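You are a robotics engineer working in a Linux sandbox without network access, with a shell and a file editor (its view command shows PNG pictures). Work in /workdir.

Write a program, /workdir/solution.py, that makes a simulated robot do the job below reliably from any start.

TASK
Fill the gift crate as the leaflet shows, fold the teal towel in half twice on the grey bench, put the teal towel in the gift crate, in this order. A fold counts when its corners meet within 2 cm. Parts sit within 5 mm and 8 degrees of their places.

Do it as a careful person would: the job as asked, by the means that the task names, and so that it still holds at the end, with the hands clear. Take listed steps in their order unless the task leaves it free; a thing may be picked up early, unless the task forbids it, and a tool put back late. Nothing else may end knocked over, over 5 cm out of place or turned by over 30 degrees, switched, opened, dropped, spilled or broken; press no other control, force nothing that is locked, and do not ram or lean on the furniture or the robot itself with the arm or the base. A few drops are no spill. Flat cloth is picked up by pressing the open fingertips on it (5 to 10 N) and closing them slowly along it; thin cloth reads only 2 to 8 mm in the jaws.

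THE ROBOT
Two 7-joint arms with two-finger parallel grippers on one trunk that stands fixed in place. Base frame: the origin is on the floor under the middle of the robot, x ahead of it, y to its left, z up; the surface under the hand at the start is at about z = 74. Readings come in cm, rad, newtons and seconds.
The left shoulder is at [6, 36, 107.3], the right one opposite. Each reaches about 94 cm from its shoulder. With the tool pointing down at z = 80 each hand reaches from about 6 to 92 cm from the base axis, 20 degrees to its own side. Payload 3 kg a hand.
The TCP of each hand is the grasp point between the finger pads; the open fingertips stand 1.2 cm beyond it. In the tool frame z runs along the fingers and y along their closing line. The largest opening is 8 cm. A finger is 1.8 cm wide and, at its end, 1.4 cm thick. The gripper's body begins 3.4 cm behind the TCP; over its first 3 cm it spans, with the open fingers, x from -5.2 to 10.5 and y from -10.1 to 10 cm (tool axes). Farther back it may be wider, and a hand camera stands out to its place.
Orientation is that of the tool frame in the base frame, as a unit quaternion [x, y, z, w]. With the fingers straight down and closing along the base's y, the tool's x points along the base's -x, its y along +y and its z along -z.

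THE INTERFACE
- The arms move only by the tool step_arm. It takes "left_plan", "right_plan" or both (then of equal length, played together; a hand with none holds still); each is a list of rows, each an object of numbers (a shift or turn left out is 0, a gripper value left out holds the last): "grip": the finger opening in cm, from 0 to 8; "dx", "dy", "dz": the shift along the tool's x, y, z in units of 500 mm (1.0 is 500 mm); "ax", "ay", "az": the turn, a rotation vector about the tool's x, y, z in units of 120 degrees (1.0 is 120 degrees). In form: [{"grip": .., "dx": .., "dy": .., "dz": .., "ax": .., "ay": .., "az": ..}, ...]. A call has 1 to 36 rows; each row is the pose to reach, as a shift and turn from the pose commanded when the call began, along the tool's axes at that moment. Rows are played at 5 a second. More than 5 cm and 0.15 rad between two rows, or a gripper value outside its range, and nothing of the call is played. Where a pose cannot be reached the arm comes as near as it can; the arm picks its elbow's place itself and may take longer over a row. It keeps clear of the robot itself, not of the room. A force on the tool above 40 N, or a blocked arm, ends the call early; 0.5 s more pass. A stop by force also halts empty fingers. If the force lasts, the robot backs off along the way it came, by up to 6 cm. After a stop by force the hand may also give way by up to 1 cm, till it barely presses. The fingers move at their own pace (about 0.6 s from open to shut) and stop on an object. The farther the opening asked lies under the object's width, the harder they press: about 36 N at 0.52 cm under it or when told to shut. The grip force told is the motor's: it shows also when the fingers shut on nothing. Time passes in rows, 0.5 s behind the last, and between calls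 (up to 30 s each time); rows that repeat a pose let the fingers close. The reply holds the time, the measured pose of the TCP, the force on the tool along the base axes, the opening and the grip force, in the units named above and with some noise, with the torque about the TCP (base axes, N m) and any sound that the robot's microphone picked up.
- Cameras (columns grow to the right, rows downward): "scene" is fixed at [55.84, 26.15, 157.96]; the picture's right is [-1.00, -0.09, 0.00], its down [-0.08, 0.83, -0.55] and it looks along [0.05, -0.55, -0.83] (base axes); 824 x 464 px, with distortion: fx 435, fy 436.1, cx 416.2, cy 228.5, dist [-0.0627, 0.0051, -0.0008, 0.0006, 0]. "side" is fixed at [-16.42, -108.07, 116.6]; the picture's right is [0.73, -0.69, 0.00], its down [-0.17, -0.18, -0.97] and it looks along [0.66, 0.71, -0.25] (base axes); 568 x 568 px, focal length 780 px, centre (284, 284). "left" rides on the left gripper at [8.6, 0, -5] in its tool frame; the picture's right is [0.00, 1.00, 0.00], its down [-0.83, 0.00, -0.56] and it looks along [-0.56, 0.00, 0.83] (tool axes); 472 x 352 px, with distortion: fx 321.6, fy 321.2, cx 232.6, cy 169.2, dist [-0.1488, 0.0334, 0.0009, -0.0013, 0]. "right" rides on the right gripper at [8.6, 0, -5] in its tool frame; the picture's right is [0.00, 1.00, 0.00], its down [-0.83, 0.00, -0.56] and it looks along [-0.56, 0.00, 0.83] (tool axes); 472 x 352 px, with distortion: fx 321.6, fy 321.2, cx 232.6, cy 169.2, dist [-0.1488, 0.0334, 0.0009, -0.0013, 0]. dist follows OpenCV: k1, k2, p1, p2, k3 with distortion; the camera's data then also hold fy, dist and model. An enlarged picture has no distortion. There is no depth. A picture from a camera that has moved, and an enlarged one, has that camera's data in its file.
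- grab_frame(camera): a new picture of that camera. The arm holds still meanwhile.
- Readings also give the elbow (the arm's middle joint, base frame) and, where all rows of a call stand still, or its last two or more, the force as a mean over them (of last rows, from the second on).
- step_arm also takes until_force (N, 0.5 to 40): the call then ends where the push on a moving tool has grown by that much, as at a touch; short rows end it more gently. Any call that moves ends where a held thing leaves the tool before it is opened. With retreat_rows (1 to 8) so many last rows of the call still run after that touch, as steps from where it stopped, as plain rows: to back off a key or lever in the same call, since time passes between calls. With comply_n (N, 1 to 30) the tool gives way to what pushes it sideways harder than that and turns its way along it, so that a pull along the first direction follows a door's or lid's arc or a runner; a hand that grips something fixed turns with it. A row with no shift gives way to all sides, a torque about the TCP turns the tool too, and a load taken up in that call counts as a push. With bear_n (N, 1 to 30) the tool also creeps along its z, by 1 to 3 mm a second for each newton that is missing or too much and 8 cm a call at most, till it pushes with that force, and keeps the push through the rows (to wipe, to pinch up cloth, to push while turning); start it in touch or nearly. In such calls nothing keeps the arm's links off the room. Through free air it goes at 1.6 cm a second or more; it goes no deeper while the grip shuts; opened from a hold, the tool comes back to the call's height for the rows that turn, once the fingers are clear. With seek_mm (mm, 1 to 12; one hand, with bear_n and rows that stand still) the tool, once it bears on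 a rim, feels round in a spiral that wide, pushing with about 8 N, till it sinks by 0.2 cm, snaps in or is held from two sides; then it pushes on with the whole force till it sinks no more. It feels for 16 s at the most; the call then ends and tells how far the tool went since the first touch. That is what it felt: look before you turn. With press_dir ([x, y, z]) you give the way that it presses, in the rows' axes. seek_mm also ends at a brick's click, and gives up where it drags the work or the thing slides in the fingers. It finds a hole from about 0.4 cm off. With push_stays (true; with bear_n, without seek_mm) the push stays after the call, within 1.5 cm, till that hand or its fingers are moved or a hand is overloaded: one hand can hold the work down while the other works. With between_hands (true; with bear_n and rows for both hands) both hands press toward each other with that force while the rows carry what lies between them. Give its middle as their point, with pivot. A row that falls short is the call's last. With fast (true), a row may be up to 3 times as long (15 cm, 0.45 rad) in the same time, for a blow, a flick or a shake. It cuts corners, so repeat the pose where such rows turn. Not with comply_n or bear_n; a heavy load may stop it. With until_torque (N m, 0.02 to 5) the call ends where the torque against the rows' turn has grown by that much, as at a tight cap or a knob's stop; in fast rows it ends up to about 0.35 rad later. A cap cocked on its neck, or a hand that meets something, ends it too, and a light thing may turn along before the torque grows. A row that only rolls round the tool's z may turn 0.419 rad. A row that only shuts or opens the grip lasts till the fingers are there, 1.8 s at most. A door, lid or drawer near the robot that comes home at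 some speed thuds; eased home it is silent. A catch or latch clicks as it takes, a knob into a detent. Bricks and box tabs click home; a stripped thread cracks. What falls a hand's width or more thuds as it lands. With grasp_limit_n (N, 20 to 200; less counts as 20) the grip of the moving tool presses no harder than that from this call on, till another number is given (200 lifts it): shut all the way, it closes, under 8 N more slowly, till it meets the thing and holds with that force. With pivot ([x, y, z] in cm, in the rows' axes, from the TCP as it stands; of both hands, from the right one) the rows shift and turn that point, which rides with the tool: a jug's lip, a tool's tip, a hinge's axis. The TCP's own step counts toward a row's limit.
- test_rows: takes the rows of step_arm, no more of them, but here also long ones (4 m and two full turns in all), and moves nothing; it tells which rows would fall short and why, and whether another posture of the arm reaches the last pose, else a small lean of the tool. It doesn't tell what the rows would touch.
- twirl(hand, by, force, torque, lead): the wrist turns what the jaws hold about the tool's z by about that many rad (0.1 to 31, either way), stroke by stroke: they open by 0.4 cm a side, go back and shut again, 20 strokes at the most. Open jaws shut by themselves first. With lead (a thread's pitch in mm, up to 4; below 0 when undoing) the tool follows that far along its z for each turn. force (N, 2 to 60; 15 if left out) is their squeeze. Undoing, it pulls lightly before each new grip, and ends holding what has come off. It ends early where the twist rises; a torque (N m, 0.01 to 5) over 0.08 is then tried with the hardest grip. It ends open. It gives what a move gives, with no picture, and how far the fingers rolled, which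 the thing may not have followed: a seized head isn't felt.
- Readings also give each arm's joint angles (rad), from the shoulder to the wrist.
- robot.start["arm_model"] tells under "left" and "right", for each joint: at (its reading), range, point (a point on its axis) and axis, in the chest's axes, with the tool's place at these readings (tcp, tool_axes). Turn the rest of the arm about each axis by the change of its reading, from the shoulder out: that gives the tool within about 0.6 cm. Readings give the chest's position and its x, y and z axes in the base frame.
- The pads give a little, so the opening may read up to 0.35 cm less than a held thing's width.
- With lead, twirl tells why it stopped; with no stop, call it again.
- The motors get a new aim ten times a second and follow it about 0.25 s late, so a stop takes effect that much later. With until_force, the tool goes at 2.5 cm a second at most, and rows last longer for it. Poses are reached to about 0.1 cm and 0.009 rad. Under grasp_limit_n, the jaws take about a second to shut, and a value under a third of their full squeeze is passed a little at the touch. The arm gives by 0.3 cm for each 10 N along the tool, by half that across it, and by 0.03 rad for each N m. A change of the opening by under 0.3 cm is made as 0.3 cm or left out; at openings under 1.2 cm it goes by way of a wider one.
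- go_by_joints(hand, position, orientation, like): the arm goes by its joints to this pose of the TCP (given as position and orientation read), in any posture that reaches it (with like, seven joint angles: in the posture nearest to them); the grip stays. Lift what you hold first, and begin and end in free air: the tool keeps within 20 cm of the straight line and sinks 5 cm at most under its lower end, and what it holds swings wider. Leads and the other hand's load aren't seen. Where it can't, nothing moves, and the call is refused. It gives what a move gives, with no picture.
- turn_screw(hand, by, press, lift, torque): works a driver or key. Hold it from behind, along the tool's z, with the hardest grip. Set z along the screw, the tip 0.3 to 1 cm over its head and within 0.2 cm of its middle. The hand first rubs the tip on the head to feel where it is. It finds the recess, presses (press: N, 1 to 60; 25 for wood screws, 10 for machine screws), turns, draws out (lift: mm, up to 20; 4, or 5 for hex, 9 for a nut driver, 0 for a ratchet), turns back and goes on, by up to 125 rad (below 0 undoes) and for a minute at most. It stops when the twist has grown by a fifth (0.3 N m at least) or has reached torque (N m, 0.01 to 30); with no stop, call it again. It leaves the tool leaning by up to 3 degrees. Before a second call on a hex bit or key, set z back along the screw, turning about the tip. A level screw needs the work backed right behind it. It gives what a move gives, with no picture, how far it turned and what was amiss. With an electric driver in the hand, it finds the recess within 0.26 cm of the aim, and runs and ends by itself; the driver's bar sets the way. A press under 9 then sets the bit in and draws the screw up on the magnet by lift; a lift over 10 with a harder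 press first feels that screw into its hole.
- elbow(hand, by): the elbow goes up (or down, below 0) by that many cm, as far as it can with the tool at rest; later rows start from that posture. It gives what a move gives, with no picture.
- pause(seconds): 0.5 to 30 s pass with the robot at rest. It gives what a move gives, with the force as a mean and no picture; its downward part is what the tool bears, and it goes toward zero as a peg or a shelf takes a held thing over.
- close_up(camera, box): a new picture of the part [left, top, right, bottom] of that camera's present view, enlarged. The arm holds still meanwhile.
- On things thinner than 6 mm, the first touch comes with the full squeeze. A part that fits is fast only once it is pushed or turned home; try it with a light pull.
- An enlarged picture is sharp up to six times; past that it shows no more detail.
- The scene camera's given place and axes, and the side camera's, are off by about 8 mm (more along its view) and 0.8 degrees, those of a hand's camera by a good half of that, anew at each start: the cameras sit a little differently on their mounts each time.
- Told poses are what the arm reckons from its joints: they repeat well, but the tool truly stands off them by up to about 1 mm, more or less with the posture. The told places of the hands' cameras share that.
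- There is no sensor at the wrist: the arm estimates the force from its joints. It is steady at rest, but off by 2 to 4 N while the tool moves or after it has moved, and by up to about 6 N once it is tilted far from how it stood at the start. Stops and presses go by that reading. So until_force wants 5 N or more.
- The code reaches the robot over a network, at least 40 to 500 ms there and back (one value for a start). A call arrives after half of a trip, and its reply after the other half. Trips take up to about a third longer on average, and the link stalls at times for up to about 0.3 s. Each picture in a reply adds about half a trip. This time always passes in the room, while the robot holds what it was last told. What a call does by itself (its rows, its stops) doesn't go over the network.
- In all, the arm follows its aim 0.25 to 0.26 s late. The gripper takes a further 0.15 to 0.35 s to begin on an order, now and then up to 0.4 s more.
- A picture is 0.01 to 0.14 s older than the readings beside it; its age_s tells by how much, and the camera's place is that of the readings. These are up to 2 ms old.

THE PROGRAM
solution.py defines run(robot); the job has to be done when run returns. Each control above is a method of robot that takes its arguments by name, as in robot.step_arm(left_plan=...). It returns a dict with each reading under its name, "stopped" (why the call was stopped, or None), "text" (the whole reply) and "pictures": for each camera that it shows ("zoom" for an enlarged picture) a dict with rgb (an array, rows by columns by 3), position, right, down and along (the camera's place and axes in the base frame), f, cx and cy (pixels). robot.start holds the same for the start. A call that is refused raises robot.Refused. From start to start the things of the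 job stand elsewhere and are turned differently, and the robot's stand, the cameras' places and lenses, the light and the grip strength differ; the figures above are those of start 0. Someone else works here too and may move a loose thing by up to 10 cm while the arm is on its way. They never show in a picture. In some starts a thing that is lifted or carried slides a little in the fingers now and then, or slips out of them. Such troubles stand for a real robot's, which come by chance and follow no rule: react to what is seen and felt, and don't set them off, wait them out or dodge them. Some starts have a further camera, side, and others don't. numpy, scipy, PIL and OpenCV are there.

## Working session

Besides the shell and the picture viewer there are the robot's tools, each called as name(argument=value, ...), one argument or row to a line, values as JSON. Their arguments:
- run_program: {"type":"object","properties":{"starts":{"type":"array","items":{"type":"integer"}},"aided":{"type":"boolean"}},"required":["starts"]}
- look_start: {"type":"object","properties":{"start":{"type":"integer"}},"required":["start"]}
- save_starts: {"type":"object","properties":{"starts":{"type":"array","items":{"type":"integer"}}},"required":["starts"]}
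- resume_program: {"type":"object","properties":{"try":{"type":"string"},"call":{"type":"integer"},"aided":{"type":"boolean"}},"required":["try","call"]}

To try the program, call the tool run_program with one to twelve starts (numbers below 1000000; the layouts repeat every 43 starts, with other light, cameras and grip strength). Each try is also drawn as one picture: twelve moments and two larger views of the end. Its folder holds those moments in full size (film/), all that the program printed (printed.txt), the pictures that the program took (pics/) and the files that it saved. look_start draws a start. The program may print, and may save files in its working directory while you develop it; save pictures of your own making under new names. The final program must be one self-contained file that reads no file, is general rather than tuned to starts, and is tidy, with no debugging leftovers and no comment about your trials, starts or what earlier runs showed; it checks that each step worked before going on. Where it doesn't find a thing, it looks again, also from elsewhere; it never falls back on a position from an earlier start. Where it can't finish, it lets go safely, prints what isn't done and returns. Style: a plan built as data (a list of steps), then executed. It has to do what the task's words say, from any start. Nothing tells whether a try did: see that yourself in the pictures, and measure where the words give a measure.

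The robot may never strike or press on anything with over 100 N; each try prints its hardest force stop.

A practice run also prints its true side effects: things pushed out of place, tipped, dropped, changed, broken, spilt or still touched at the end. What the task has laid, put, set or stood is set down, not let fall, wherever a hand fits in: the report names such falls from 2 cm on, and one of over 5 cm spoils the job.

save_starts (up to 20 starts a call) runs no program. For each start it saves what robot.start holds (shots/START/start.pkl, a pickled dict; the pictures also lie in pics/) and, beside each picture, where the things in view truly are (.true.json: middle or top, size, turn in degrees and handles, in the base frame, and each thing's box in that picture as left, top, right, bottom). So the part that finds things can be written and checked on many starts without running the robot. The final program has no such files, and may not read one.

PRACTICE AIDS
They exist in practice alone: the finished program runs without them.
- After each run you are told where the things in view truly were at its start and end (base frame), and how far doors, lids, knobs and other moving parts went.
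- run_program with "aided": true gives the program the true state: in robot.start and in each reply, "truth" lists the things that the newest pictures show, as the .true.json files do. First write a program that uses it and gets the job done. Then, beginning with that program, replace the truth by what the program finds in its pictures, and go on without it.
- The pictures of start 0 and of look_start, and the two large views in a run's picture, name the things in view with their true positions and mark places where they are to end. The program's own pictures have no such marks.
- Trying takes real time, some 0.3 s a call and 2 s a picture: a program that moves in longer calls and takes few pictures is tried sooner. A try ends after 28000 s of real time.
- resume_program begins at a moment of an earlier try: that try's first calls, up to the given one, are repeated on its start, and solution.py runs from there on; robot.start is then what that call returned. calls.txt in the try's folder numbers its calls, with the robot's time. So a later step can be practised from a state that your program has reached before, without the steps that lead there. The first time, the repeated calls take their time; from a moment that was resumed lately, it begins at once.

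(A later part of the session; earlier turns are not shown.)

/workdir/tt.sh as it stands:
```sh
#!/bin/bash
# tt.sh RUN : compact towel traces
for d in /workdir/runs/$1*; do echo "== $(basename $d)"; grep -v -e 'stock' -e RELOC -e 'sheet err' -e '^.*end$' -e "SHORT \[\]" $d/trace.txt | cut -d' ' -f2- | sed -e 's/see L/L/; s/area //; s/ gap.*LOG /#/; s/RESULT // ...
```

run_program(
  starts=[0,1,4,17,5,10,29,42],
  aided=true,
)

```text
start 0: the program ran to its end; ended at 293 s after 139 calls; force stops 1, the hardest at 40 N; side effects: none; picture: runs/034_start0/film.png
truly, at the start (base frame, cm): gift crate middle [63.9, -24.0, 76.5], turned -94.0 degrees; small shampoo bottle middle [67.9, -47.7, 78.8], turned -90.0 degrees; small body wash bottle middle [73.6, -44.5, 78.8], turned -90.0 degrees; small lotion bottle middle [67.9, -41.3, 78.8], turned -90.0 degrees; hand cream jar middle [51.2, -41.8, 76.6], turned -90.0 degrees; guest soap carton middle [62.2, -44.5, 77.5], turned -90.0 degrees; lip balm middle [56.9, -46.6, 77.7], turned -167.0 degrees; scent roller middle [57.0, -40.3, 78.4], turned -90.0 degrees; nail brush carton middle [58.1, -53.3, 76.6], turned 151.0 degrees; gift card middle [78.9, -44.5, 78.9], turned -90.0 degrees; teal towel middle [64.5, 0.4, 76.1], its own corners [[57.9, -1.8, 77.0], [63.5, 4.5, 74.2], [56.6, 4.3, 74.3], [73.5, -10.3, 74.3]], 25% lying open; grey bench top [83.5, -38.5, 74.0], turned -90.0 degrees; gift crate top [57.4, -23.5, 74.6], turned -94.0 degrees; toiletries holder middle [64.1, -44.5, 75.7], turned -90.0 degrees
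truly, at the end (base frame, cm): gift crate middle [63.9, -24.0, 76.5], turned -94.0 degrees; small shampoo bottle middle [67.9, -47.7, 78.8], turned -90.0 degrees; small body wash bottle middle [73.6, -44.5, 78.8], turned -90.0 degrees; small lotion bottle middle [67.9, -41.3, 78.8], turned -90.0 degrees; hand cream jar middle [51.2, -41.8, 76.6], turned -90.0 degrees; guest soap carton middle [62.2, -44.5, 77.5], turned -90.0 degrees; lip balm middle [56.9, -46.6, 77.7], turned -167.0 degrees; scent roller middle [57.0, -40.3, 78.4], turned -90.0 degrees; nail brush carton middle [58.1, -53.3, 76.6], turned 151.0 degrees; gift card middle [78.9, -44.5, 78.9], turned -90.0 degrees; teal towel middle [56.1, -23.1, 76.1], its own corners [[64.2, -30.1, 74.9], [61.8, -30.9, 74.9], [61.2, -29.4, 74.9], [56.9, -31.8, 74.9]], 27% lying open; grey bench top [83.5, -38.5, 74.0], turned -90.0 degrees; gift crate top [57.4, -23.5, 74.6], turned -94.0 degrees; toiletries holder middle [64.1, -44.5, 75.7], turned -90.0 degrees
Stopped: the towel does not lie neatly in 4 layers. Not done: check the towel in the crate

start 1: the program ran to its end; ended at 290 s after 133 calls; force stops 0; side effects: none; picture: runs/034_start1/film.png
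truly, at the start (base frame, cm): gift crate middle [62.8, -23.6, 76.5], turned -91.0 degrees; small shampoo bottle middle [67.9, -50.3, 78.8], turned -92.0 degrees; small body wash bottle middle [73.7, -47.4, 78.8], turned -92.0 degrees; small lotion bottle middle [68.1, -43.9, 78.8], turned -92.0 degrees; hand cream jar middle [51.4, -43.8, 76.6], turned -92.0 degrees; guest soap carton middle [62.3, -46.9, 77.5], turned -92.0 degrees; lip balm middle [46.3, -38.5, 77.3], turned -130.0 degrees; scent roller middle [57.3, -42.5, 78.4], turned -92.0 degrees; nail brush carton middle [57.0, -49.2, 77.0], turned -92.0 degrees; gift card middle [79.0, -47.6, 78.9], turned -92.0 degrees; teal towel middle [62.0, 3.0, 76.3], its own corners [[55.3, 0.0, 76.5], [60.5, 7.3, 74.3], [55.0, 5.0, 74.3], [72.1, -6.2, 74.3]], 24% lying open; grey bench top [83.5, -38.5, 74.0], turned -90.0 degrees; gift crate top [56.3, -23.5, 74.6], turned -91.0 degrees; toiletries holder middle [64.2, -47.0, 75.7], turned -92.0 degrees
truly, at the end (base frame, cm): gift crate middle [62.8, -23.6, 76.5], turned -91.0 degrees; small shampoo bottle middle [67.9, -50.3, 78.8], turned -92.0 degrees; small body wash bottle middle [73.7, -47.4, 78.8], turned -92.0 degrees; small lotion bottle middle [68.1, -43.9, 78.8], turned -92.0 degrees; hand cream jar middle [51.4, -43.8, 76.6], turned -92.0 degrees; guest soap carton middle [62.3, -46.9, 77.5], turned -92.0 degrees; lip balm middle [46.3, -38.5, 77.3], turned -130.0 degrees; scent roller middle [57.3, -42.5, 78.4], turned -92.0 degrees; nail brush carton middle [57.0, -49.2, 77.0], turned -92.0 degrees; gift card middle [79.0, -47.6, 78.9], turned -92.0 degrees; teal towel middle [68.4, -4.5, 75.7], its own corners [[70.3, 1.6, 76.1], [74.1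, -11.9, 75.3], [75.2, -9.0, 76.3], [78.2, -8.6, 74.4]], 26% lying open; grey bench top [83.5, -38.5, 74.0], turned -90.0 degrees; gift crate top [56.3, -23.5, 74.6], turned -91.0 degrees; toiletries holder middle [64.2, -47.0, 75.7], turned -92.0 degrees
Stopped: row 1 steps farther than a row can; nothing moved. Not done: put the towel in the crate; check the towel in the crate

start 4: the program ran to its end; ended at 265 s after 144 calls; force stops 1, the hardest at 40 N; side effects: none; picture: runs/034_start4/film.png
truly, at the start (base frame, cm): gift crate middle [65.6, -15.5, 76.5], turned -89.0 degrees; small shampoo bottle middle [67.9, -37.7, 78.8], turned -90.0 degrees; small body wash bottle middle [73.6, -34.5, 78.8], turned -90.0 degrees; small lotion bottle middle [67.9, -31.3, 78.8], turned -90.0 degrees; hand cream jar middle [51.2, -31.8, 76.6], turned -90.0 degrees; guest soap carton middle [62.2, -34.5, 77.5], turned -90.0 degrees; lip balm middle [61.7, -43.1, 77.3], turned 137.0 degrees; scent roller middle [57.0, -30.3, 78.4], turned -90.0 degrees; nail brush carton middle [57.0, -37.0, 77.0], turned -90.0 degrees; gift card middle [78.9, -34.5, 78.9], turned -90.0 degrees; teal towel middle [62.9, 13.9, 76.4], its own corners [[55.1, 8.0, 74.6], [60.6, 17.4, 74.3], [56.6, 14.3, 74.3], [72.8, 8.2, 74.3]], 21% lying open; grey bench top [83.5, -28.5, 74.0], turned -90.0 degrees; gift crate top [59.1, -15.6, 74.6], turned -89.0 degrees; toiletries holder middle [64.1, -34.5, 75.7], turned -90.0 degrees
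truly, at the end (base frame, cm): gift crate middle [65.6, -15.5, 76.5], turned -89.0 degrees; small shampoo bottle middle [67.9, -37.7, 78.8], turned -90.0 degrees; small body wash bottle middle [73.6, -34.5, 78.8], turned -90.0 degrees; small lotion bottle middle [67.9, -31.3, 78.8], turned -90.0 degrees; hand cream jar middle [51.2, -31.8, 76.6], turned -90.0 degrees; guest soap carton middle [62.2, -34.5, 77.5], turned -90.0 degrees; lip balm middle [61.7, -43.1, 77.3], turned 137.0 degrees; scent roller middle [57.0, -30.3, 78.4], turned -90.0 degrees; nail brush carton middle [57.0, -37.0, 77.0], turned -90.0 degrees; gift card middle [78.9, -34.5, 78.9], turned -90.0 degrees; teal towel middle [59.2, -15.0, 75.8], its own corners [[65.0, -5.9, 75.4], [64.4, -7.2, 74.9], [64.7, -8.5, 76.8], [65.3, -7.1, 76.0]], 27% lying open; grey bench top [83.5, -28.5, 74.0], turned -90.0 degrees; gift crate top [59.1, -15.6, 74.6], turned -89.0 degrees; toiletries holder middle [64.1, -34.5, 75.7], turned -90.0 degrees

start 17: the program ran to its end; ended at 510 s after 251 calls; force stops 0; side effects: none; picture: runs/034_start17/film.png
truly, at the start (base frame, cm): gift crate middle [74.8, -19.1, 76.5], turned -87.0 degrees; small shampoo bottle middle [77.9, -42.7, 78.8], turned -90.0 degrees; small body wash bottle middle [83.6, -39.5, 78.8], turned -90.0 degrees; small lotion bottle middle [77.9, -36.3, 78.8], turned -90.0 degrees; hand cream jar middle [61.2, -36.8, 76.6], turned -90.0 degrees; guest soap carton middle [72.2, -39.5, 77.5], turned -90.0 degrees; lip balm middle [65.3, -47.8, 77.3], turned 84.0 degrees; scent roller middle [67.0, -35.3, 78.4], turned -90.0 degrees; nail brush carton middle [60.0, -48.1, 76.6], turned -160.0 degrees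; gift card middle [88.9, -39.5, 78.9], turned -90.0 degrees; teal towel middle [75.3, 7.7, 76.2], its own corners [[68.3, 5.7, 76.4], [74.4, 11.9, 74.2], [67.7, 9.9, 74.3], [85.5, -2.9, 74.3]], 24% lying open; gift crate top [68.4, -19.5, 74.6], turned -87.0 degrees; toiletries holder middle [74.1, -39.5, 75.7], turned -90.0 degrees
truly, at the end (base frame, cm): gift crate middle [74.8, -19.1, 76.5], turned -87.0 degrees; small shampoo bottle middle [77.9, -42.7, 78.8], turned -90.0 degrees; small body wash bottle middle [83.6, -39.5, 78.8], turned -90.0 degrees; small lotion bottle middle [77.9, -36.3, 78.8], turned -90.0 degrees; hand cream jar middle [61.2, -36.8, 76.6], turned -90.0 degrees; guest soap carton middle [72.2, -39.5, 77.5], turned -90.0 degrees; lip balm middle [65.3, -47.8, 77.3], turned 84.0 degrees; scent roller middle [67.0, -35.3, 78.4], turned -90.0 degrees; nail brush carton middle [60.0, -48.1, 76.6], turned -160.0 degrees; gift card middle [88.9, -39.5, 78.9], turned -90.0 degrees; teal towel middle [75.7, 8.3, 75.2], its own corners [[83.1, 1.1, 74.5], [83.5, 2.2, 74.3], [80.7, 0.9, 76.8], [81.7, 0.4, 75.4]], 28% lying open; gift crate top [68.4, -19.5, 74.6], turned -87.0 degrees
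Stopped: the folded towel cannot be taken where it lies. Not done: put the towel in the crate; check the towel in the crate

start 5: the program ran to its end; ended at 367 s after 190 calls; force stops 1, the hardest at 40 N; side effects: none; picture: runs/034_start5/film.png
truly, at the start (base frame, cm): gift crate middle [70.1, -20.6, 76.5], turned -91.0 degrees; small shampoo bottle middle [72.8, -43.4, 78.8], turned -91.0 degrees; small body wash bottle middle [78.5, -40.2, 78.8], turned -91.0 degrees; small lotion bottle middle [72.9, -37.0, 78.8], turned -91.0 degrees; hand cream jar middle [56.2, -37.3, 76.6], turned -91.0 degrees; guest soap carton middle [67.1, -40.1, 77.5], turned -91.0 degrees; lip balm middle [56.1, -44.0, 77.7], turned -91.0 degrees; scent roller middle [62.0, -35.8, 78.4], turned -91.0 degrees; nail brush carton middle [61.9, -42.5, 77.0], turned -91.0 degrees; gift card middle [83.8, -40.3, 78.9], turned -91.0 degrees; teal towel middle [67.3, 7.5, 76.1], its own corners [[61.4, 3.4, 76.0], [64.8, 10.5, 74.2], [59.9, 9.2, 74.5], [79.4, -0.2, 74.4]], 23% lying open; grey bench top [88.5, -33.5, 74.0], turned -90.0 degrees; gift crate top [63.6, -20.5, 74.6], turned -91.0 degrees
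truly, at the end (base frame, cm): gift crate middle [70.1, -20.6, 76.5], turned -91.0 degrees; small shampoo bottle middle [72.8, -43.4, 78.8], turned -91.0 degrees; small body wash bottle middle [78.5, -40.2, 78.8], turned -91.0 degrees; small lotion bottle middle [72.9, -37.0, 78.8], turned -91.0 degrees; hand cream jar middle [56.2, -37.3, 76.6], turned -91.0 degrees; guest soap carton middle [67.1, -40.1, 77.5], turned -91.0 degrees; lip balm middle [56.1, -44.0, 77.7], turned -91.0 degrees; scent roller middle [62.0, -35.8, 78.4], turned -91.0 degrees; nail brush carton middle [61.9, -42.5, 77.0], turned -91.0 degrees; gift card middle [83.8, -40.3, 78.9], turned -91.0 degrees; teal towel middle [64.5, -20.0, 75.8], its own corners [[70.8, -12.2, 74.9], [70.0, -11.0, 75.5], [69.3, -11.5, 76.6], [69.4, -12.7, 77.3]], 27% lying open; gift crate top [63.6, -20.5, 74.6], turned -91.0 degrees; toiletries holder middle [69.0, -40.1, 75.7], turned -91.0 degrees

start 10: the program ran to its end; ended at 244 s after 138 calls; force stops 0; side effects: none; picture: runs/034_start10/film.png
truly, at the start (base frame, cm): gift crate middle [49.7, -18.5, 76.5], turned -99.0 degrees; small shampoo bottle middle [52.9, -42.7, 78.8], turned -90.0 degrees; small body wash bottle middle [58.6, -39.5, 78.8], turned -90.0 degrees; small lotion bottle middle [52.9, -36.3, 78.8], turned -90.0 degrees; hand cream jar middle [36.2, -36.8, 76.6], turned -90.0 degrees; guest soap carton middle [47.2, -39.5, 77.5], turned -90.0 degrees; lip balm middle [31.6, -48.4, 77.3], turned -62.0 degrees; scent roller middle [42.0, -35.3, 78.4], turned -90.0 degrees; nail brush carton middle [40.3, -48.2, 76.6], turned -8.0 degrees; gift card middle [63.9, -39.5, 78.9], turned -90.0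 degrees; teal towel middle [49.9, 8.8, 76.1], its own corners [[44.7, 3.6, 75.8], [47.1, 11.7, 74.2], [42.4, 9.8, 74.3], [62.4, 1.9, 74.4]], 24% lying open; grey bench top [68.5, -33.5, 74.0], turned -90.0 degrees; gift crate top [43.2, -17.5, 74.6], turned -99.0 degrees; toiletries holder middle [49.1, -39.5, 75.7], turned -90.0 degrees
truly, at the end (base frame, cm): gift crate middle [49.7, -18.5, 76.5], turned -99.0 degrees; small shampoo bottle middle [52.9, -42.7, 78.8], turned -90.0 degrees; small body wash bottle middle [58.6, -39.5, 78.8], turned -90.0 degrees; small lotion bottle middle [52.9, -36.3, 78.8], turned -90.0 degrees; hand cream jar middle [36.2, -36.8, 76.6], turned -90.0 degrees; guest soap carton middle [47.2, -39.5, 77.5], turned -90.0 degrees; lip balm middle [31.6, -48.4, 77.3], turned -62.0 degrees; scent roller middle [42.0, -35.3, 78.4], turned -90.0 degrees; nail brush carton middle [40.3, -48.2, 76.6], turned -8.0 degrees; gift card middle [63.9, -39.5, 78.9], turned -90.0 degrees; teal towel middle [55.8, 15.8, 75.6], its own corners [[65.1, 18.7, 75.0], [64.3, 21.1, 74.3], [62.1, 4.8, 76.3], [61.6, 19.0, 77.2]], 29% lying open; grey bench top [68.5, -33.5, 74.0], turned -90.0 degrees; gift crate top [43.2, -17.5, 74.6], turned -99.0 degrees; toiletries holder middle [49.1, -39.5, 75.7], turned -90.0 degrees
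Stopped: row 1 steps farther than a row can; nothing moved. Not done: put the towel in the crate; check the towel in the crate

start 29: the program ran to its end; ended at 401 s after 208 calls; force stops 0; side effects: none; picture: runs/034_start29/film.png
truly, at the start (base frame, cm): gift crate middle [44.3, 5.5, 76.5], turned -90.0 degrees; small shampoo bottle middle [47.9, -17.7, 78.8], turned -90.0 degrees; small body wash bottle middle [60.7, -21.9, 78.4], turned -25.0 degrees; small lotion bottle middle [47.9, -11.3, 78.8], turned -90.0 degrees; hand cream jar middle [31.2, -11.8, 76.6], turned -90.0 degrees; guest soap carton middle [42.2, -14.5, 77.5], turned -90.0 degrees; lip balm middle [29.0, -23.3, 77.3], turned 68.0 degrees; scent roller middle [37.0, -10.3, 78.4], turned -90.0 degrees; nail brush carton middle [37.0, -17.0, 77.0], turned -90.0 degrees; gift card middle [58.9, -14.5, 78.9], turned -90.0 degrees; teal towel middle [51.7, 40.7, 76.3], its own corners [[44.7, 37.9, 76.4], [49.4, 45.0, 74.3], [44.3, 42.6, 74.3], [61.0, 31.8, 74.3]], 23% lying open; grey bench top [63.5, -8.5, 74.0], turned -90.0 degrees; gift crate top [37.8, 5.5, 74.6], turned -90.0 degrees; toiletries holder middle [44.0, -14.5, 75.7], turned -90.0 degrees; gift set leaflet middle [79.3, -9.6, 87.3], turned -94.0 degrees
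truly, at the end (base frame, cm): gift crate middle [44.3, 5.5, 76.5], turned -90.0 degrees; small shampoo bottle middle [47.9, -17.7, 78.8], turned -90.0 degrees; small body wash bottle middle [60.7, -21.9, 78.4], turned -25.0 degrees; small lotion bottle middle [47.9, -11.3, 78.8], turned -90.0 degrees; hand cream jar middle [31.2, -11.8, 76.6], turned -90.0 degrees; guest soap carton middle [42.2, -14.5, 77.5], turned -90.0 degrees; lip balm middle [29.0, -23.3, 77.3], turned 68.0 degrees; scent roller middle [37.0, -10.3, 78.4], turned -90.0 degrees; nail brush carton middle [37.0, -17.0, 77.0], turned -90.0 degrees; gift card middle [58.9, -14.5, 78.9], turned -90.0 degrees; teal towel middle [51.4, 49.1, 75.2], its own corners [[60.0, 40.2, 74.6], [59.2, 39.8, 74.3], [59.1, 61.8, 74.3], [59.6, 57.0, 74.5]], 40% lying open; grey bench top [63.5, -8.5, 74.0], turned -90.0 degrees; gift crate top [37.8, 5.5, 74.6], turned -90.0 degrees
Stopped: row 1 steps farther than a row can; nothing moved. Not done: put the towel in the crate; check the towel in the crate

start 42: the program ran to its end; ended at 258 s after 149 calls; force stops 4, the hardest at 40 N; side effects: none; picture: runs/034_start42/film.png
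truly, at the start (base frame, cm): gift crate middle [48.4, -18.6, 76.5], turned -94.0 degrees; small shampoo bottle middle [52.9, -42.7, 78.8], turned -90.0 degrees; small body wash bottle middle [58.6, -39.5, 78.8], turned -90.0 degrees; small lotion bottle middle [52.9, -36.3, 78.8], turned -90.0 degrees; hand cream jar middle [36.2, -36.8, 76.6], turned -90.0 degrees; guest soap carton middle [47.2, -39.5, 77.5], turned -90.0 degrees; lip balm middle [36.2, -43.5, 77.7], turned -90.0 degrees; scent roller middle [42.0, -35.3, 78.4], turned -90.0 degrees; nail brush carton middle [46.4, -48.5, 76.6], turned -90.0 degrees; gift card middle [63.9, -39.5, 78.9], turned -90.0 degrees; teal towel middle [44.4, 12.4, 76.3], its own corners [[37.7, 9.5, 76.5], [42.9, 16.8, 74.3], [37.3, 14.5, 74.3], [54.5, 3.1, 74.3]], 24% lying open; grey bench top [68.5, -33.5, 74.0], turned -90.0 degrees; gift crate top [41.9, -18.1, 74.6], turned -94.0 degrees; toiletries holder middle [49.0, -39.5, 75.7], turned -90.0 degrees; gift set leaflet middle [80.0, -24.0, 87.3], turned -87.0 degrees
truly, at the end (base frame, cm): gift crate middle [48.4, -18.6, 76.5], turned -94.0 degrees; small shampoo bottle middle [52.9, -42.7, 78.8], turned -90.0 degrees; small body wash bottle middle [58.6, -39.5, 78.8], turned -90.0 degrees; small lotion bottle middle [52.9, -36.3, 78.8], turned -90.0 degrees; hand cream jar middle [36.2, -36.8, 76.6], turned -90.0 degrees; guest soap carton middle [47.2, -39.5, 77.5], turned -90.0 degrees; lip balm middle [36.2, -43.5, 77.7], turned -90.0 degrees; scent roller middle [42.0, -35.3, 78.4], turned -90.0 degrees; nail brush carton middle [46.4, -48.5, 76.6], turned -90.0 degrees; gift card middle [63.9, -39.5, 78.9], turned -90.0 degrees; teal towel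 middle [51.2, 18.8, 74.3], its own corners [[37.0, 33.5, 74.3], [66.0, 33.5, 74.4], [65.2, 3.8, 74.3], [36.4, 4.7, 75.1]], 98% lying open; grey bench top [68.5, -33.5, 74.0], turned -90.0 degrees; gift crate top [41.9, -18.1, 74.6], turned -94.0 degrees; toiletries holder middle [49.0, -39.5, 75.7], turned -90.0 degrees
Stopped: the towel's edge cannot be taken. Not done: fold the towel in half; fold it in half again; put the towel in the crate; check the towel in the crate
```

```bash
cd /workdir && ./tt.sh 034
```

```text
== 034_start0
L1 209 14.21 22.64#14;site 23. 37. 0 front 43.19 -23.27 0.4 True True;L1 210 14.3 22.75#17;chose -10.4 -1 1 1.0 l 1 0 0 180 r -1 0 0 180 ;pinch l 0.88 76.0 0 0 -50 r 0.78 75.49 0 0 80;stretch 17.4 22.6;L1 579 26.67 29.7 #18;chose -20.4 1 1 6.0 l 1 0 0 0 r -1 -12 12 0 ;pinch l 0.57 75.39 0 0 -136 r 0.62 75.54 0 0 -16;stretch 24.6 24.4;L1 856 29.77 29.81#19;L1 856 29.76 29.8 #20;chose 0.5 far 0 l -1 0 0 0 r 1 -12 6 0 drag 0;sight 0.02 -0.08; STOP pinch stopped in row 10 l hand: the force on the tool passed its limit at 40 N the readin;pinch l 1.33 75.48 0 0 -79 r 1.51 75.61 0 0 53;sight -0.28 0.02;L2 436 15.39 30.24#25;fold1 -2.3 0.01 -1.7 -1.19 z 74.3 75.9 74.3 75.8;chose 0.6 far -89 l 1 0 0 -88 drag 0;sight -0.08;pinch l 0.78 75.75 0 0 9;sight -0.43;L4 226 15.12 16.01#30;fold2 max 2.37 -0.15 -2. 0.35 -2.01 -0.8 -0.08 z 74.3 74.9 75.5 75.9 ;chose 0.6 None r -1 0 0 265 ;sight 0.17;pinch r 1.38 76.12 0 6 -30;L4 216 15.27 16.31#32;

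== 034_start1
L1 203 14.16 22.33#14;site 20. 37. -0 front 44.27 -23.15 -1.5 True True;L1 203 14.21 22.31#17;chose -10.5 -1 1 1.0 l 1 0 0 178 r -1 0 0 178 ;pinch l 0.9 75.67 0 0 -53 r 1.09 75.77 0 0 75;stretch 17.9 21.9;L1 542 27.13 28.6 #18;chose -14.9 1 1 6.0 l 1 0 0 -1 r -1 -12 6 -1 ;pinch l 0.48 75.55 0 0 -130 r 0.74 75.35 0 0 -9;stretch 21.7 21.4;L1 850 29.78 29.83#19;L1 851 29.83 29.83#20;chose 0.3 far 0 l -1 0 0 0 r 1 -6 12 0 drag 0;sight -0.13 -0.08;pinch l 0.64 75.52 0 0 -78 r 0.67 75.59 0 0 53;sight 0.07 0.12;L2 419 14.88 30.48#25;fold1 -1.8 -1.19 -0.1 -1.1 z 74.3 76.2 74.3 74.9;chose 0.5 far -91 l 1 0 0 -91 drag 0;sight -0.13;pinch l 0.8 75.82 0 0 9;sight -0.28;L4 221 15.12 15.36#30;fold2 max 2.24 1.13 -1.27 0.91 -0.38 0.01 -0.4 z 74.3 74.9 76. 76.5 ;chose 0.4 None r -1 0 0 268 ;sight 0.27;pinch r 0.77 76.15 0 0 -30;

== 034_start10
L1 199 13.71 23.83#14;site 23. 37. -0 front 28.21 -16.95 -0.5 True True;L1 199 13.67 23.84#17;chose -12.5 -1 1 6.0 l 1 0 0 179 r -1 0 0 179 ;pinch l 0.75 76.02 0 0 -24 r 0.78 75.45 0 0 92;stretch 19.0 25.2;L1 631 29.23 29.65#18;chose -21.4 -1 1 6.0 l 1 0 0 179 r -1 0 0 179 ;pinch l 0.72 75.59 0 0 -137 r 0.48 75.51 0 0 -30;stretch 24.5 24.2;L1 869 29.92 30. #19;L1 870 29.93 29.99#20;chose 0.0 far 0 l -1 0 0 0 r 1 0 0 0 drag 0;sight -0.18 -0.13;pinch l 0.48 75.49 0 0 -84 r 0.63 75.47 0 0 38;sight -0.28 -0.38;L2 436 14.96 30.8 #25;fold1 -0.5 -1. 0.9 -1.3 z 74.3 74.8 74.3 76.1;chose 0.3 far -91 l 1 0 0 -91 drag 0;sight 0.22;pinch l 0.93 75.73 0 0 6;sight -0.63;L4 213 14.79 15.39#30;fold2 max 3.14 1.01 -0.48 1.11 -0.38 0.33 -1.39 z 74.3 74.8 75.4 77.1 ;chose 0.2 None l -1 0 0 261 ;sight 0.12;pinch l 1.08 76.38 0 0 25;

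== 034_start17
L1 221 14.63 24.39#14;site 18. 33. 0 front 53.58 -19.59 -0.1 True True;L1 219 14.61 24.33#17;chose -7.3 -1 -1 1.0 l -1 0 0 179 r 1 0 6 179 ;pinch l 0.86 75.39 0 0 -94 r 0.84 75.53 0 6 40;stretch 15.6 24.2;L1 403 24.36 27.27#18;chose -9.5 -1 -1 1.0 l -1 0 0 179 r 1 0 0 179 ;pinch l 0.86 75.43 0 0 -85 r 0.86 75.5 0 0 49;stretch 24.5 26.3;L1 416 26.19 26.98#19;chose -14.8 9.25 -1.22 l -1 0 0 179 r 1 0 0 179 ;chose 0.7 None l -1 -6 18 270 ;pinch l 0.5 75.74 0 0 17; slid 9.25 -1.22;L1 433 26.78 27.3 #20;chose -14.8 -1 -1 1.0 l -1 0 0 179 r 1 0 0 179 ;pinch l 0.8 75.39 0 0 -86 r 0.8 75.46 0 0 54;stretch 24.9 26.3;L1 432 26.73 28.69#21;chose -11.2 9.85 -1.07 l -1 0 0 179 r 1 0 0 179 ;chose 0.6 None l -1 0 18 270 ;pinch l 0.32 75.57 0 0 17; slid 9.85 -1.07;L1 443 26.77 28.49#22;chose -13.9 -7.66 3.51 l 1 0 0 179 r -1 0 0 179 ;chose 0.0 None l -1 0 0 225 ;pinch l 0.96 76.01 0 0 -29; slid -7.66 3.51;L1 439 25.97 29.72#23;chose -18.3 -1 1 1.0 l 1 0 0 179 r -1 0 0 179 ;chose 0.5 None l -1 0 0 179 ;pinch l 0.74 75.94 0 0 -31; hung;L1 229 14.35 23.79#24;chose -9.7 -1 1 1.0 l 1 0 0 179 r -1 0 0 179 ;pinch l 0.74 75.99 0 0 -95 r 0.48 75.5 0 0 37;stretch 18.6 30.3;L1 578 29.37 29.45#25;chose -17.6 -1 1 1.0 l 1 0 0 179 r -1 0 0 179 ;pinch l 0.42 75.8 0 0 -135 r 0.64 75.52 0 0 -9;stretch 24.6 24.8;L1 854 29.77 29.84#26;L1 853 29.79 29.8 #27;chose 1.8 far -2 l -1 0 0 -1 r 1 -12 6 -1 drag 4;sight -0.03 -0.13;pinch l 0.52 75.43 0 0 -81 r 0.64 75.47 0 0 54;sight 0.62 0.82;L2 425 14.64 30.76#32;fold

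== 034_start29
L1 195 14.18 21.53#14;site 23. 37. -0 front 23.1 5.64 -0.3 True True;L1 192 14.26 21.56#17;chose -7.1 -1 -1 1.0 l -1 0 6 179 r 1 0 6 179 ;pinch l 0.85 76.37 0 6 -127 r 1.08 75.64 0 12 8; SHORT carry; carry failed 0.77 0.87; SHORT put_down; PUT DOWN; SHORT see_towel; SHORT see_towel;L1 192 16.7 19.2#18;chose -11.3 -1 1 1.0 l 1 0 0 179 r -1 0 6 179 ;pinch l 0.97 75.45 0 0 -118 r 0.77 75.58 0 12 20;stretch 17.7 25.7;L1 402 22.33 30.98#19;chose -14.7 4.76 0.55 l -1 0 0 179 r 1 0 0 179 ;chose 0.0 None l 1 0 0 45 ;pinch l 0.49 75.46 0 0 -50; slid 4.76 0.55;L1 413 23.94 30.91#20;chose -17.8 -1 -1 1.0 l -1 0 0 179 r 1 0 0 179 ;pinch l 0.73 75.46 0 0 -117 r 0.81 75.66 0 0 29;stretch 26.1 29.0;L1 420 27.32 28.11#21;chose -15.6 -1 1 1.0 l 1 0 0 179 r -1 0 0 179 ;pinch l 0.59 75.57 0 0 -149 r 0.61 75.51 0 6 -29;stretch 23.0 23.6;L1 860 29.9 29.98#22; still wound l;L1 859 29.88 29.99#23;chose 0.8 far -4 l -1 0 0 -3 r 1 -12 12 -3 drag 0;sight -0.13 -0.28;pinch l 0.61 75.44 0 0 -124 r 0.66 75.44 0 0 21;sight -0.23 0.12;L2 438 15.04 30.53#28;fold1 1.05 0.77 -0.34 0.68 z 74.3 74.7 74.3 74.6;chose 0.2 far 87 l -1 0 0 87 drag 0;sight -0.28;pinch l 0.73 76.0 0 0 2;sight -0.18;L4 211 14.47 15.46#33;fold2 max 2.61 0.69 -0.33 0.89 -0.14 -0.24 -0.99 z 74.3 74.7 75.8 76.7 ;chose 0.2 None l 1 0 0 89 ;sight 0.47;pinch l 0.87 76.34 0 0 -22;

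== 034_start4
 STOP stopped in row 5 l hand: the force on the tool passed its limit at 40 N the readings are ;L1 181 17.56 18.41#14;site 20. 37. 0 front 43.85 -15.66 -0.3 True True;L1 181 17.7 18.42#17;chose -9.1 -1 1 1.0 l 1 0 0 179 r -1 0 0 179 ; SHORT pinch;pinch l 1.03 75.87 0 0 -51 r 0.89 75.6 0 6 79;stretch 17.2 24.6;L1 589 27.35 29.56#18;chose -19.8 -1 1 6.0 l 1 0 0 179 r -1 0 0 179 ;pinch l 0.73 75.51 0 0 -140 r 0.86 75.51 0 0 -19;stretch 24.7 24.7;L1 864 29.67 30.13#19;L1 865 29.71 30.17#20;chose 1.4 far 2 l -1 0 0 1 r 1 -18 12 1 drag 0;sight -0.13 0.12;pinch l 0.62 75.48 0 0 -85 r 0.62 75.45 0 0 48;sight -0.48 -0.48;L2 433 14.99 30.48#25;fold1 1.14 1.37 0.01 0.5 z 74.4 75.4 74.3 75.8;chose 0.3 far 94 l -1 0 0 94 drag 0;sight 0.02;pinch l 0.84 75.68 0 0 22;sight -0.48;L4 216 14.85 15.67#30;fold2 max 2.42 0.58 0.24 1.22 -0.21 0.09 -1.2 z 74.3 75. 75.2 76.4 ;chose 0.3 None l 1 0 0 90 ;sight 0.17;pinch l 1.38 76.06 0 0 11;L4 212 14.69 15.39#32;crate max 2.97 1.19 0.83 -0.04 0.9 -1.33 0.06 z 74.9 75.4 76. 76.8 -6.43 0.81;

== 034_start42
L1 204 14.48 22.77#14;site 23. 37. -0 front 28.41 -17.8 -0.4 True True;L1 204 14.37 22.65#17;chose -11.2 -1 1 6.0 l 1 0 0 179 r -1 0 0 179 ;pinch l 0.97 75.9 0 0 -43 r 0.85 75.59 0 0 71;stretch 17.7 22.6;L1 562 26.22 29.36#18;chose -21.1 -1 1 6.0 l 1 0 0 179 r -1 0 0 179 ;pinch l 0.53 75.44 0 0 -135 r 1.08 75.48 0 0 -25;stretch 23.7 23.8;L1 870 29.71 30.15#19;L1 870 29.8 30.16#20;chose 0.0 far -1 l -1 0 0 -1 r 1 0 0 -1 drag 0;sight -0.18 0.02; STOP pinch stopped in row 4 l hand: the force on the tool passed its limit at 40 N the reading;pinch l 4.49 75.5 0 0 -83 r 4.44 75.51 0 0 38;L1 865 29.88 29.89#23;chose 0.0 far -1 l -1 0 0 0 r 1 0 0 0 drag 0;sight -0.23 0.02; STOP pinch stopped in row 4 l hand: the force on the tool passed its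 limit at 40 N the reading;pinch l 5.01 75.43 0 0 -84 r 4.51 75.49 0 0 38;L1 867 29.8 30.03#26;chose 0.0 far -1 l -1 0 0 -1 r 1 0 0 -1 drag 0;sight -0.18 -0.03; STOP pinch stopped in row 4 l hand: the force on the tool passed its limit at 40 N the reading;pinch l 4.46 75.49 0 0 -84 r 4.46 75.51 0 0 38;L1 865 29.69 30.03#29;chose 0.0 far -1 l -1 0 0 -1 r 1 0 0 -1 drag 0;sight -0.18 -0.03; STOP pinch stopped in row 4 l hand: the force on the tool passed its limit at 40 N the reading;pinch l 4.53 75.45 0 0 -84 r 4.53 75.5 0 0 38;

== 034_start5
 STOP stopped in row 5 r hand: the force on the tool passed its limit at 40 N the readings are ;L1 200 14.38 23.25#14;site 18. 37. 0 front 48.61 -20.35 0.1 True True;L1 201 14.33 23.24#17;chose -9.5 -1 -1 1.0 l -1 0 0 180 r 1 0 0 180 ;pinch l 1.02 75.52 0 0 -78 r 0.84 75.38 0 0 53;stretch 16.0 25.6;L1 410 23.47 29.15#18;chose -12.5 1 -1 6.0 l -1 0 0 0 r 1 -18 12 0 ;pinch l 0.9 75.71 0 0 -84 r 1.06 75.68 0 0 48;stretch 24.6 26.9;L1 406 23.12 29.51#19;chose -13.2 -1 -1 1.0 l -1 0 0 180 r 1 0 0 180 ;pinch l 0.68 75.58 0 -6 -133 r 0.32 75.4 0 0 0;stretch 25.3 29.4;L1 566 28.73 29.27#20;chose -19.5 1 1 6.0 l 1 0 0 0 r -1 -18 12 0 ;pinch l 0.64 75.5 0 0 -140 r 0.48 75.43 0 0 -19;stretch 24.5 24.3;L1 857 29.74 29.88#21;L1 857 29.68 29.84#22;chose 1.2 far -0 l -1 0 0 0 r 1 -12 18 0 drag 0;sight -0.13 0.07;pinch l 0.66 75.49 0 0 -83 r 0.48 75.43 0 0 51;sight 0.12 -0.03;L2 426 14.72 30.48#27;fold1 0.3 1. -0.8 1.2 z 74.4 76.1 74.3 75.1;chose 1.0 far 91 l -1 0 0 90 drag 0;sight 0.42;pinch l 0.86 75.65 0 0 23;sight -0.58;L4 210 14.61 15.34#32;fold2 max 2.99 1.31 -0.68 1.21 -0.99 0.42 -1.6 z 74.3 75. 75.8 76.8 ;chose 1.0 None l 1 0 6 89 ;sight 0.17;pinch l 1.32 76.17 0 0 5;L4 210 15.01 15.43#34;crate max 2.82 1.32 -0.52 0.94 -1.31 -0.26 -1.48 z 74.9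 75.5 76.6 77.3 -5.83 0.47;
```

```bash
cd /workdir && wc -l src/*.py && cat build.sh tt.sh mk.sh
```

```text
   303 src/a_core.py
   383 src/b_sight.py
   186 src/c_arms.py
   263 src/d_world.py
   381 src/e_pack.py
   149 src/f_cloth.py
   194 src/g_nip.py
   194 src/h_towel.py
   179 src/i_fold.py
    31 src/z_run.py
  2263 total
#!/bin/bash
cd /workdir; cat src/*.py "$@" > solution.py; python -m pyflakes solution.py 2>/dev/null | head; python -c "import solution"
#!/bin/bash
# tt.sh RUN : compact towel traces
for d in /workdir/runs/$1*; do echo "== $(basename $d)"; grep -v -e 'stock' -e RELOC -e 'sheet err' -e '^.*end$' -e "SHORT \[\]" $d/trace.txt | cut -d' ' -f2- | sed -e 's/see L/L/; s/area //; s/ gap.*LOG /#/; s/RESULT //' -e "s/[][(),']//g; s/left/l/g; s/right/r/g; s/  */ /g" | grep -e "${2:-.}" | cut -c1-${3:-95} | tr '\n' ';' | cut -c1-${4:-1500}; echo; done
#!/bin/bash
# mk.sh LINES start...
n=$1; shift
for s in "$@"; do (mkdir -p /tmp/m$s/v; cd /tmp/m$s; OMP_NUM_THREADS=1 timeout 550 python /workdir/mock.py $s 2>&1 | grep -v cloth | tail -n 3 | cut -c1-200; grep -v -e 'sheet err' -e RESULT -e stock -e sight trace.txt | cut -d' ' -f2- | sed 's/open.*//' | cut -c1-130 | head -$n )  > /tmp/m$s.out & done; wait
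for s in "$@"; do echo == $s; cat /tmp/m$s.out; done
```

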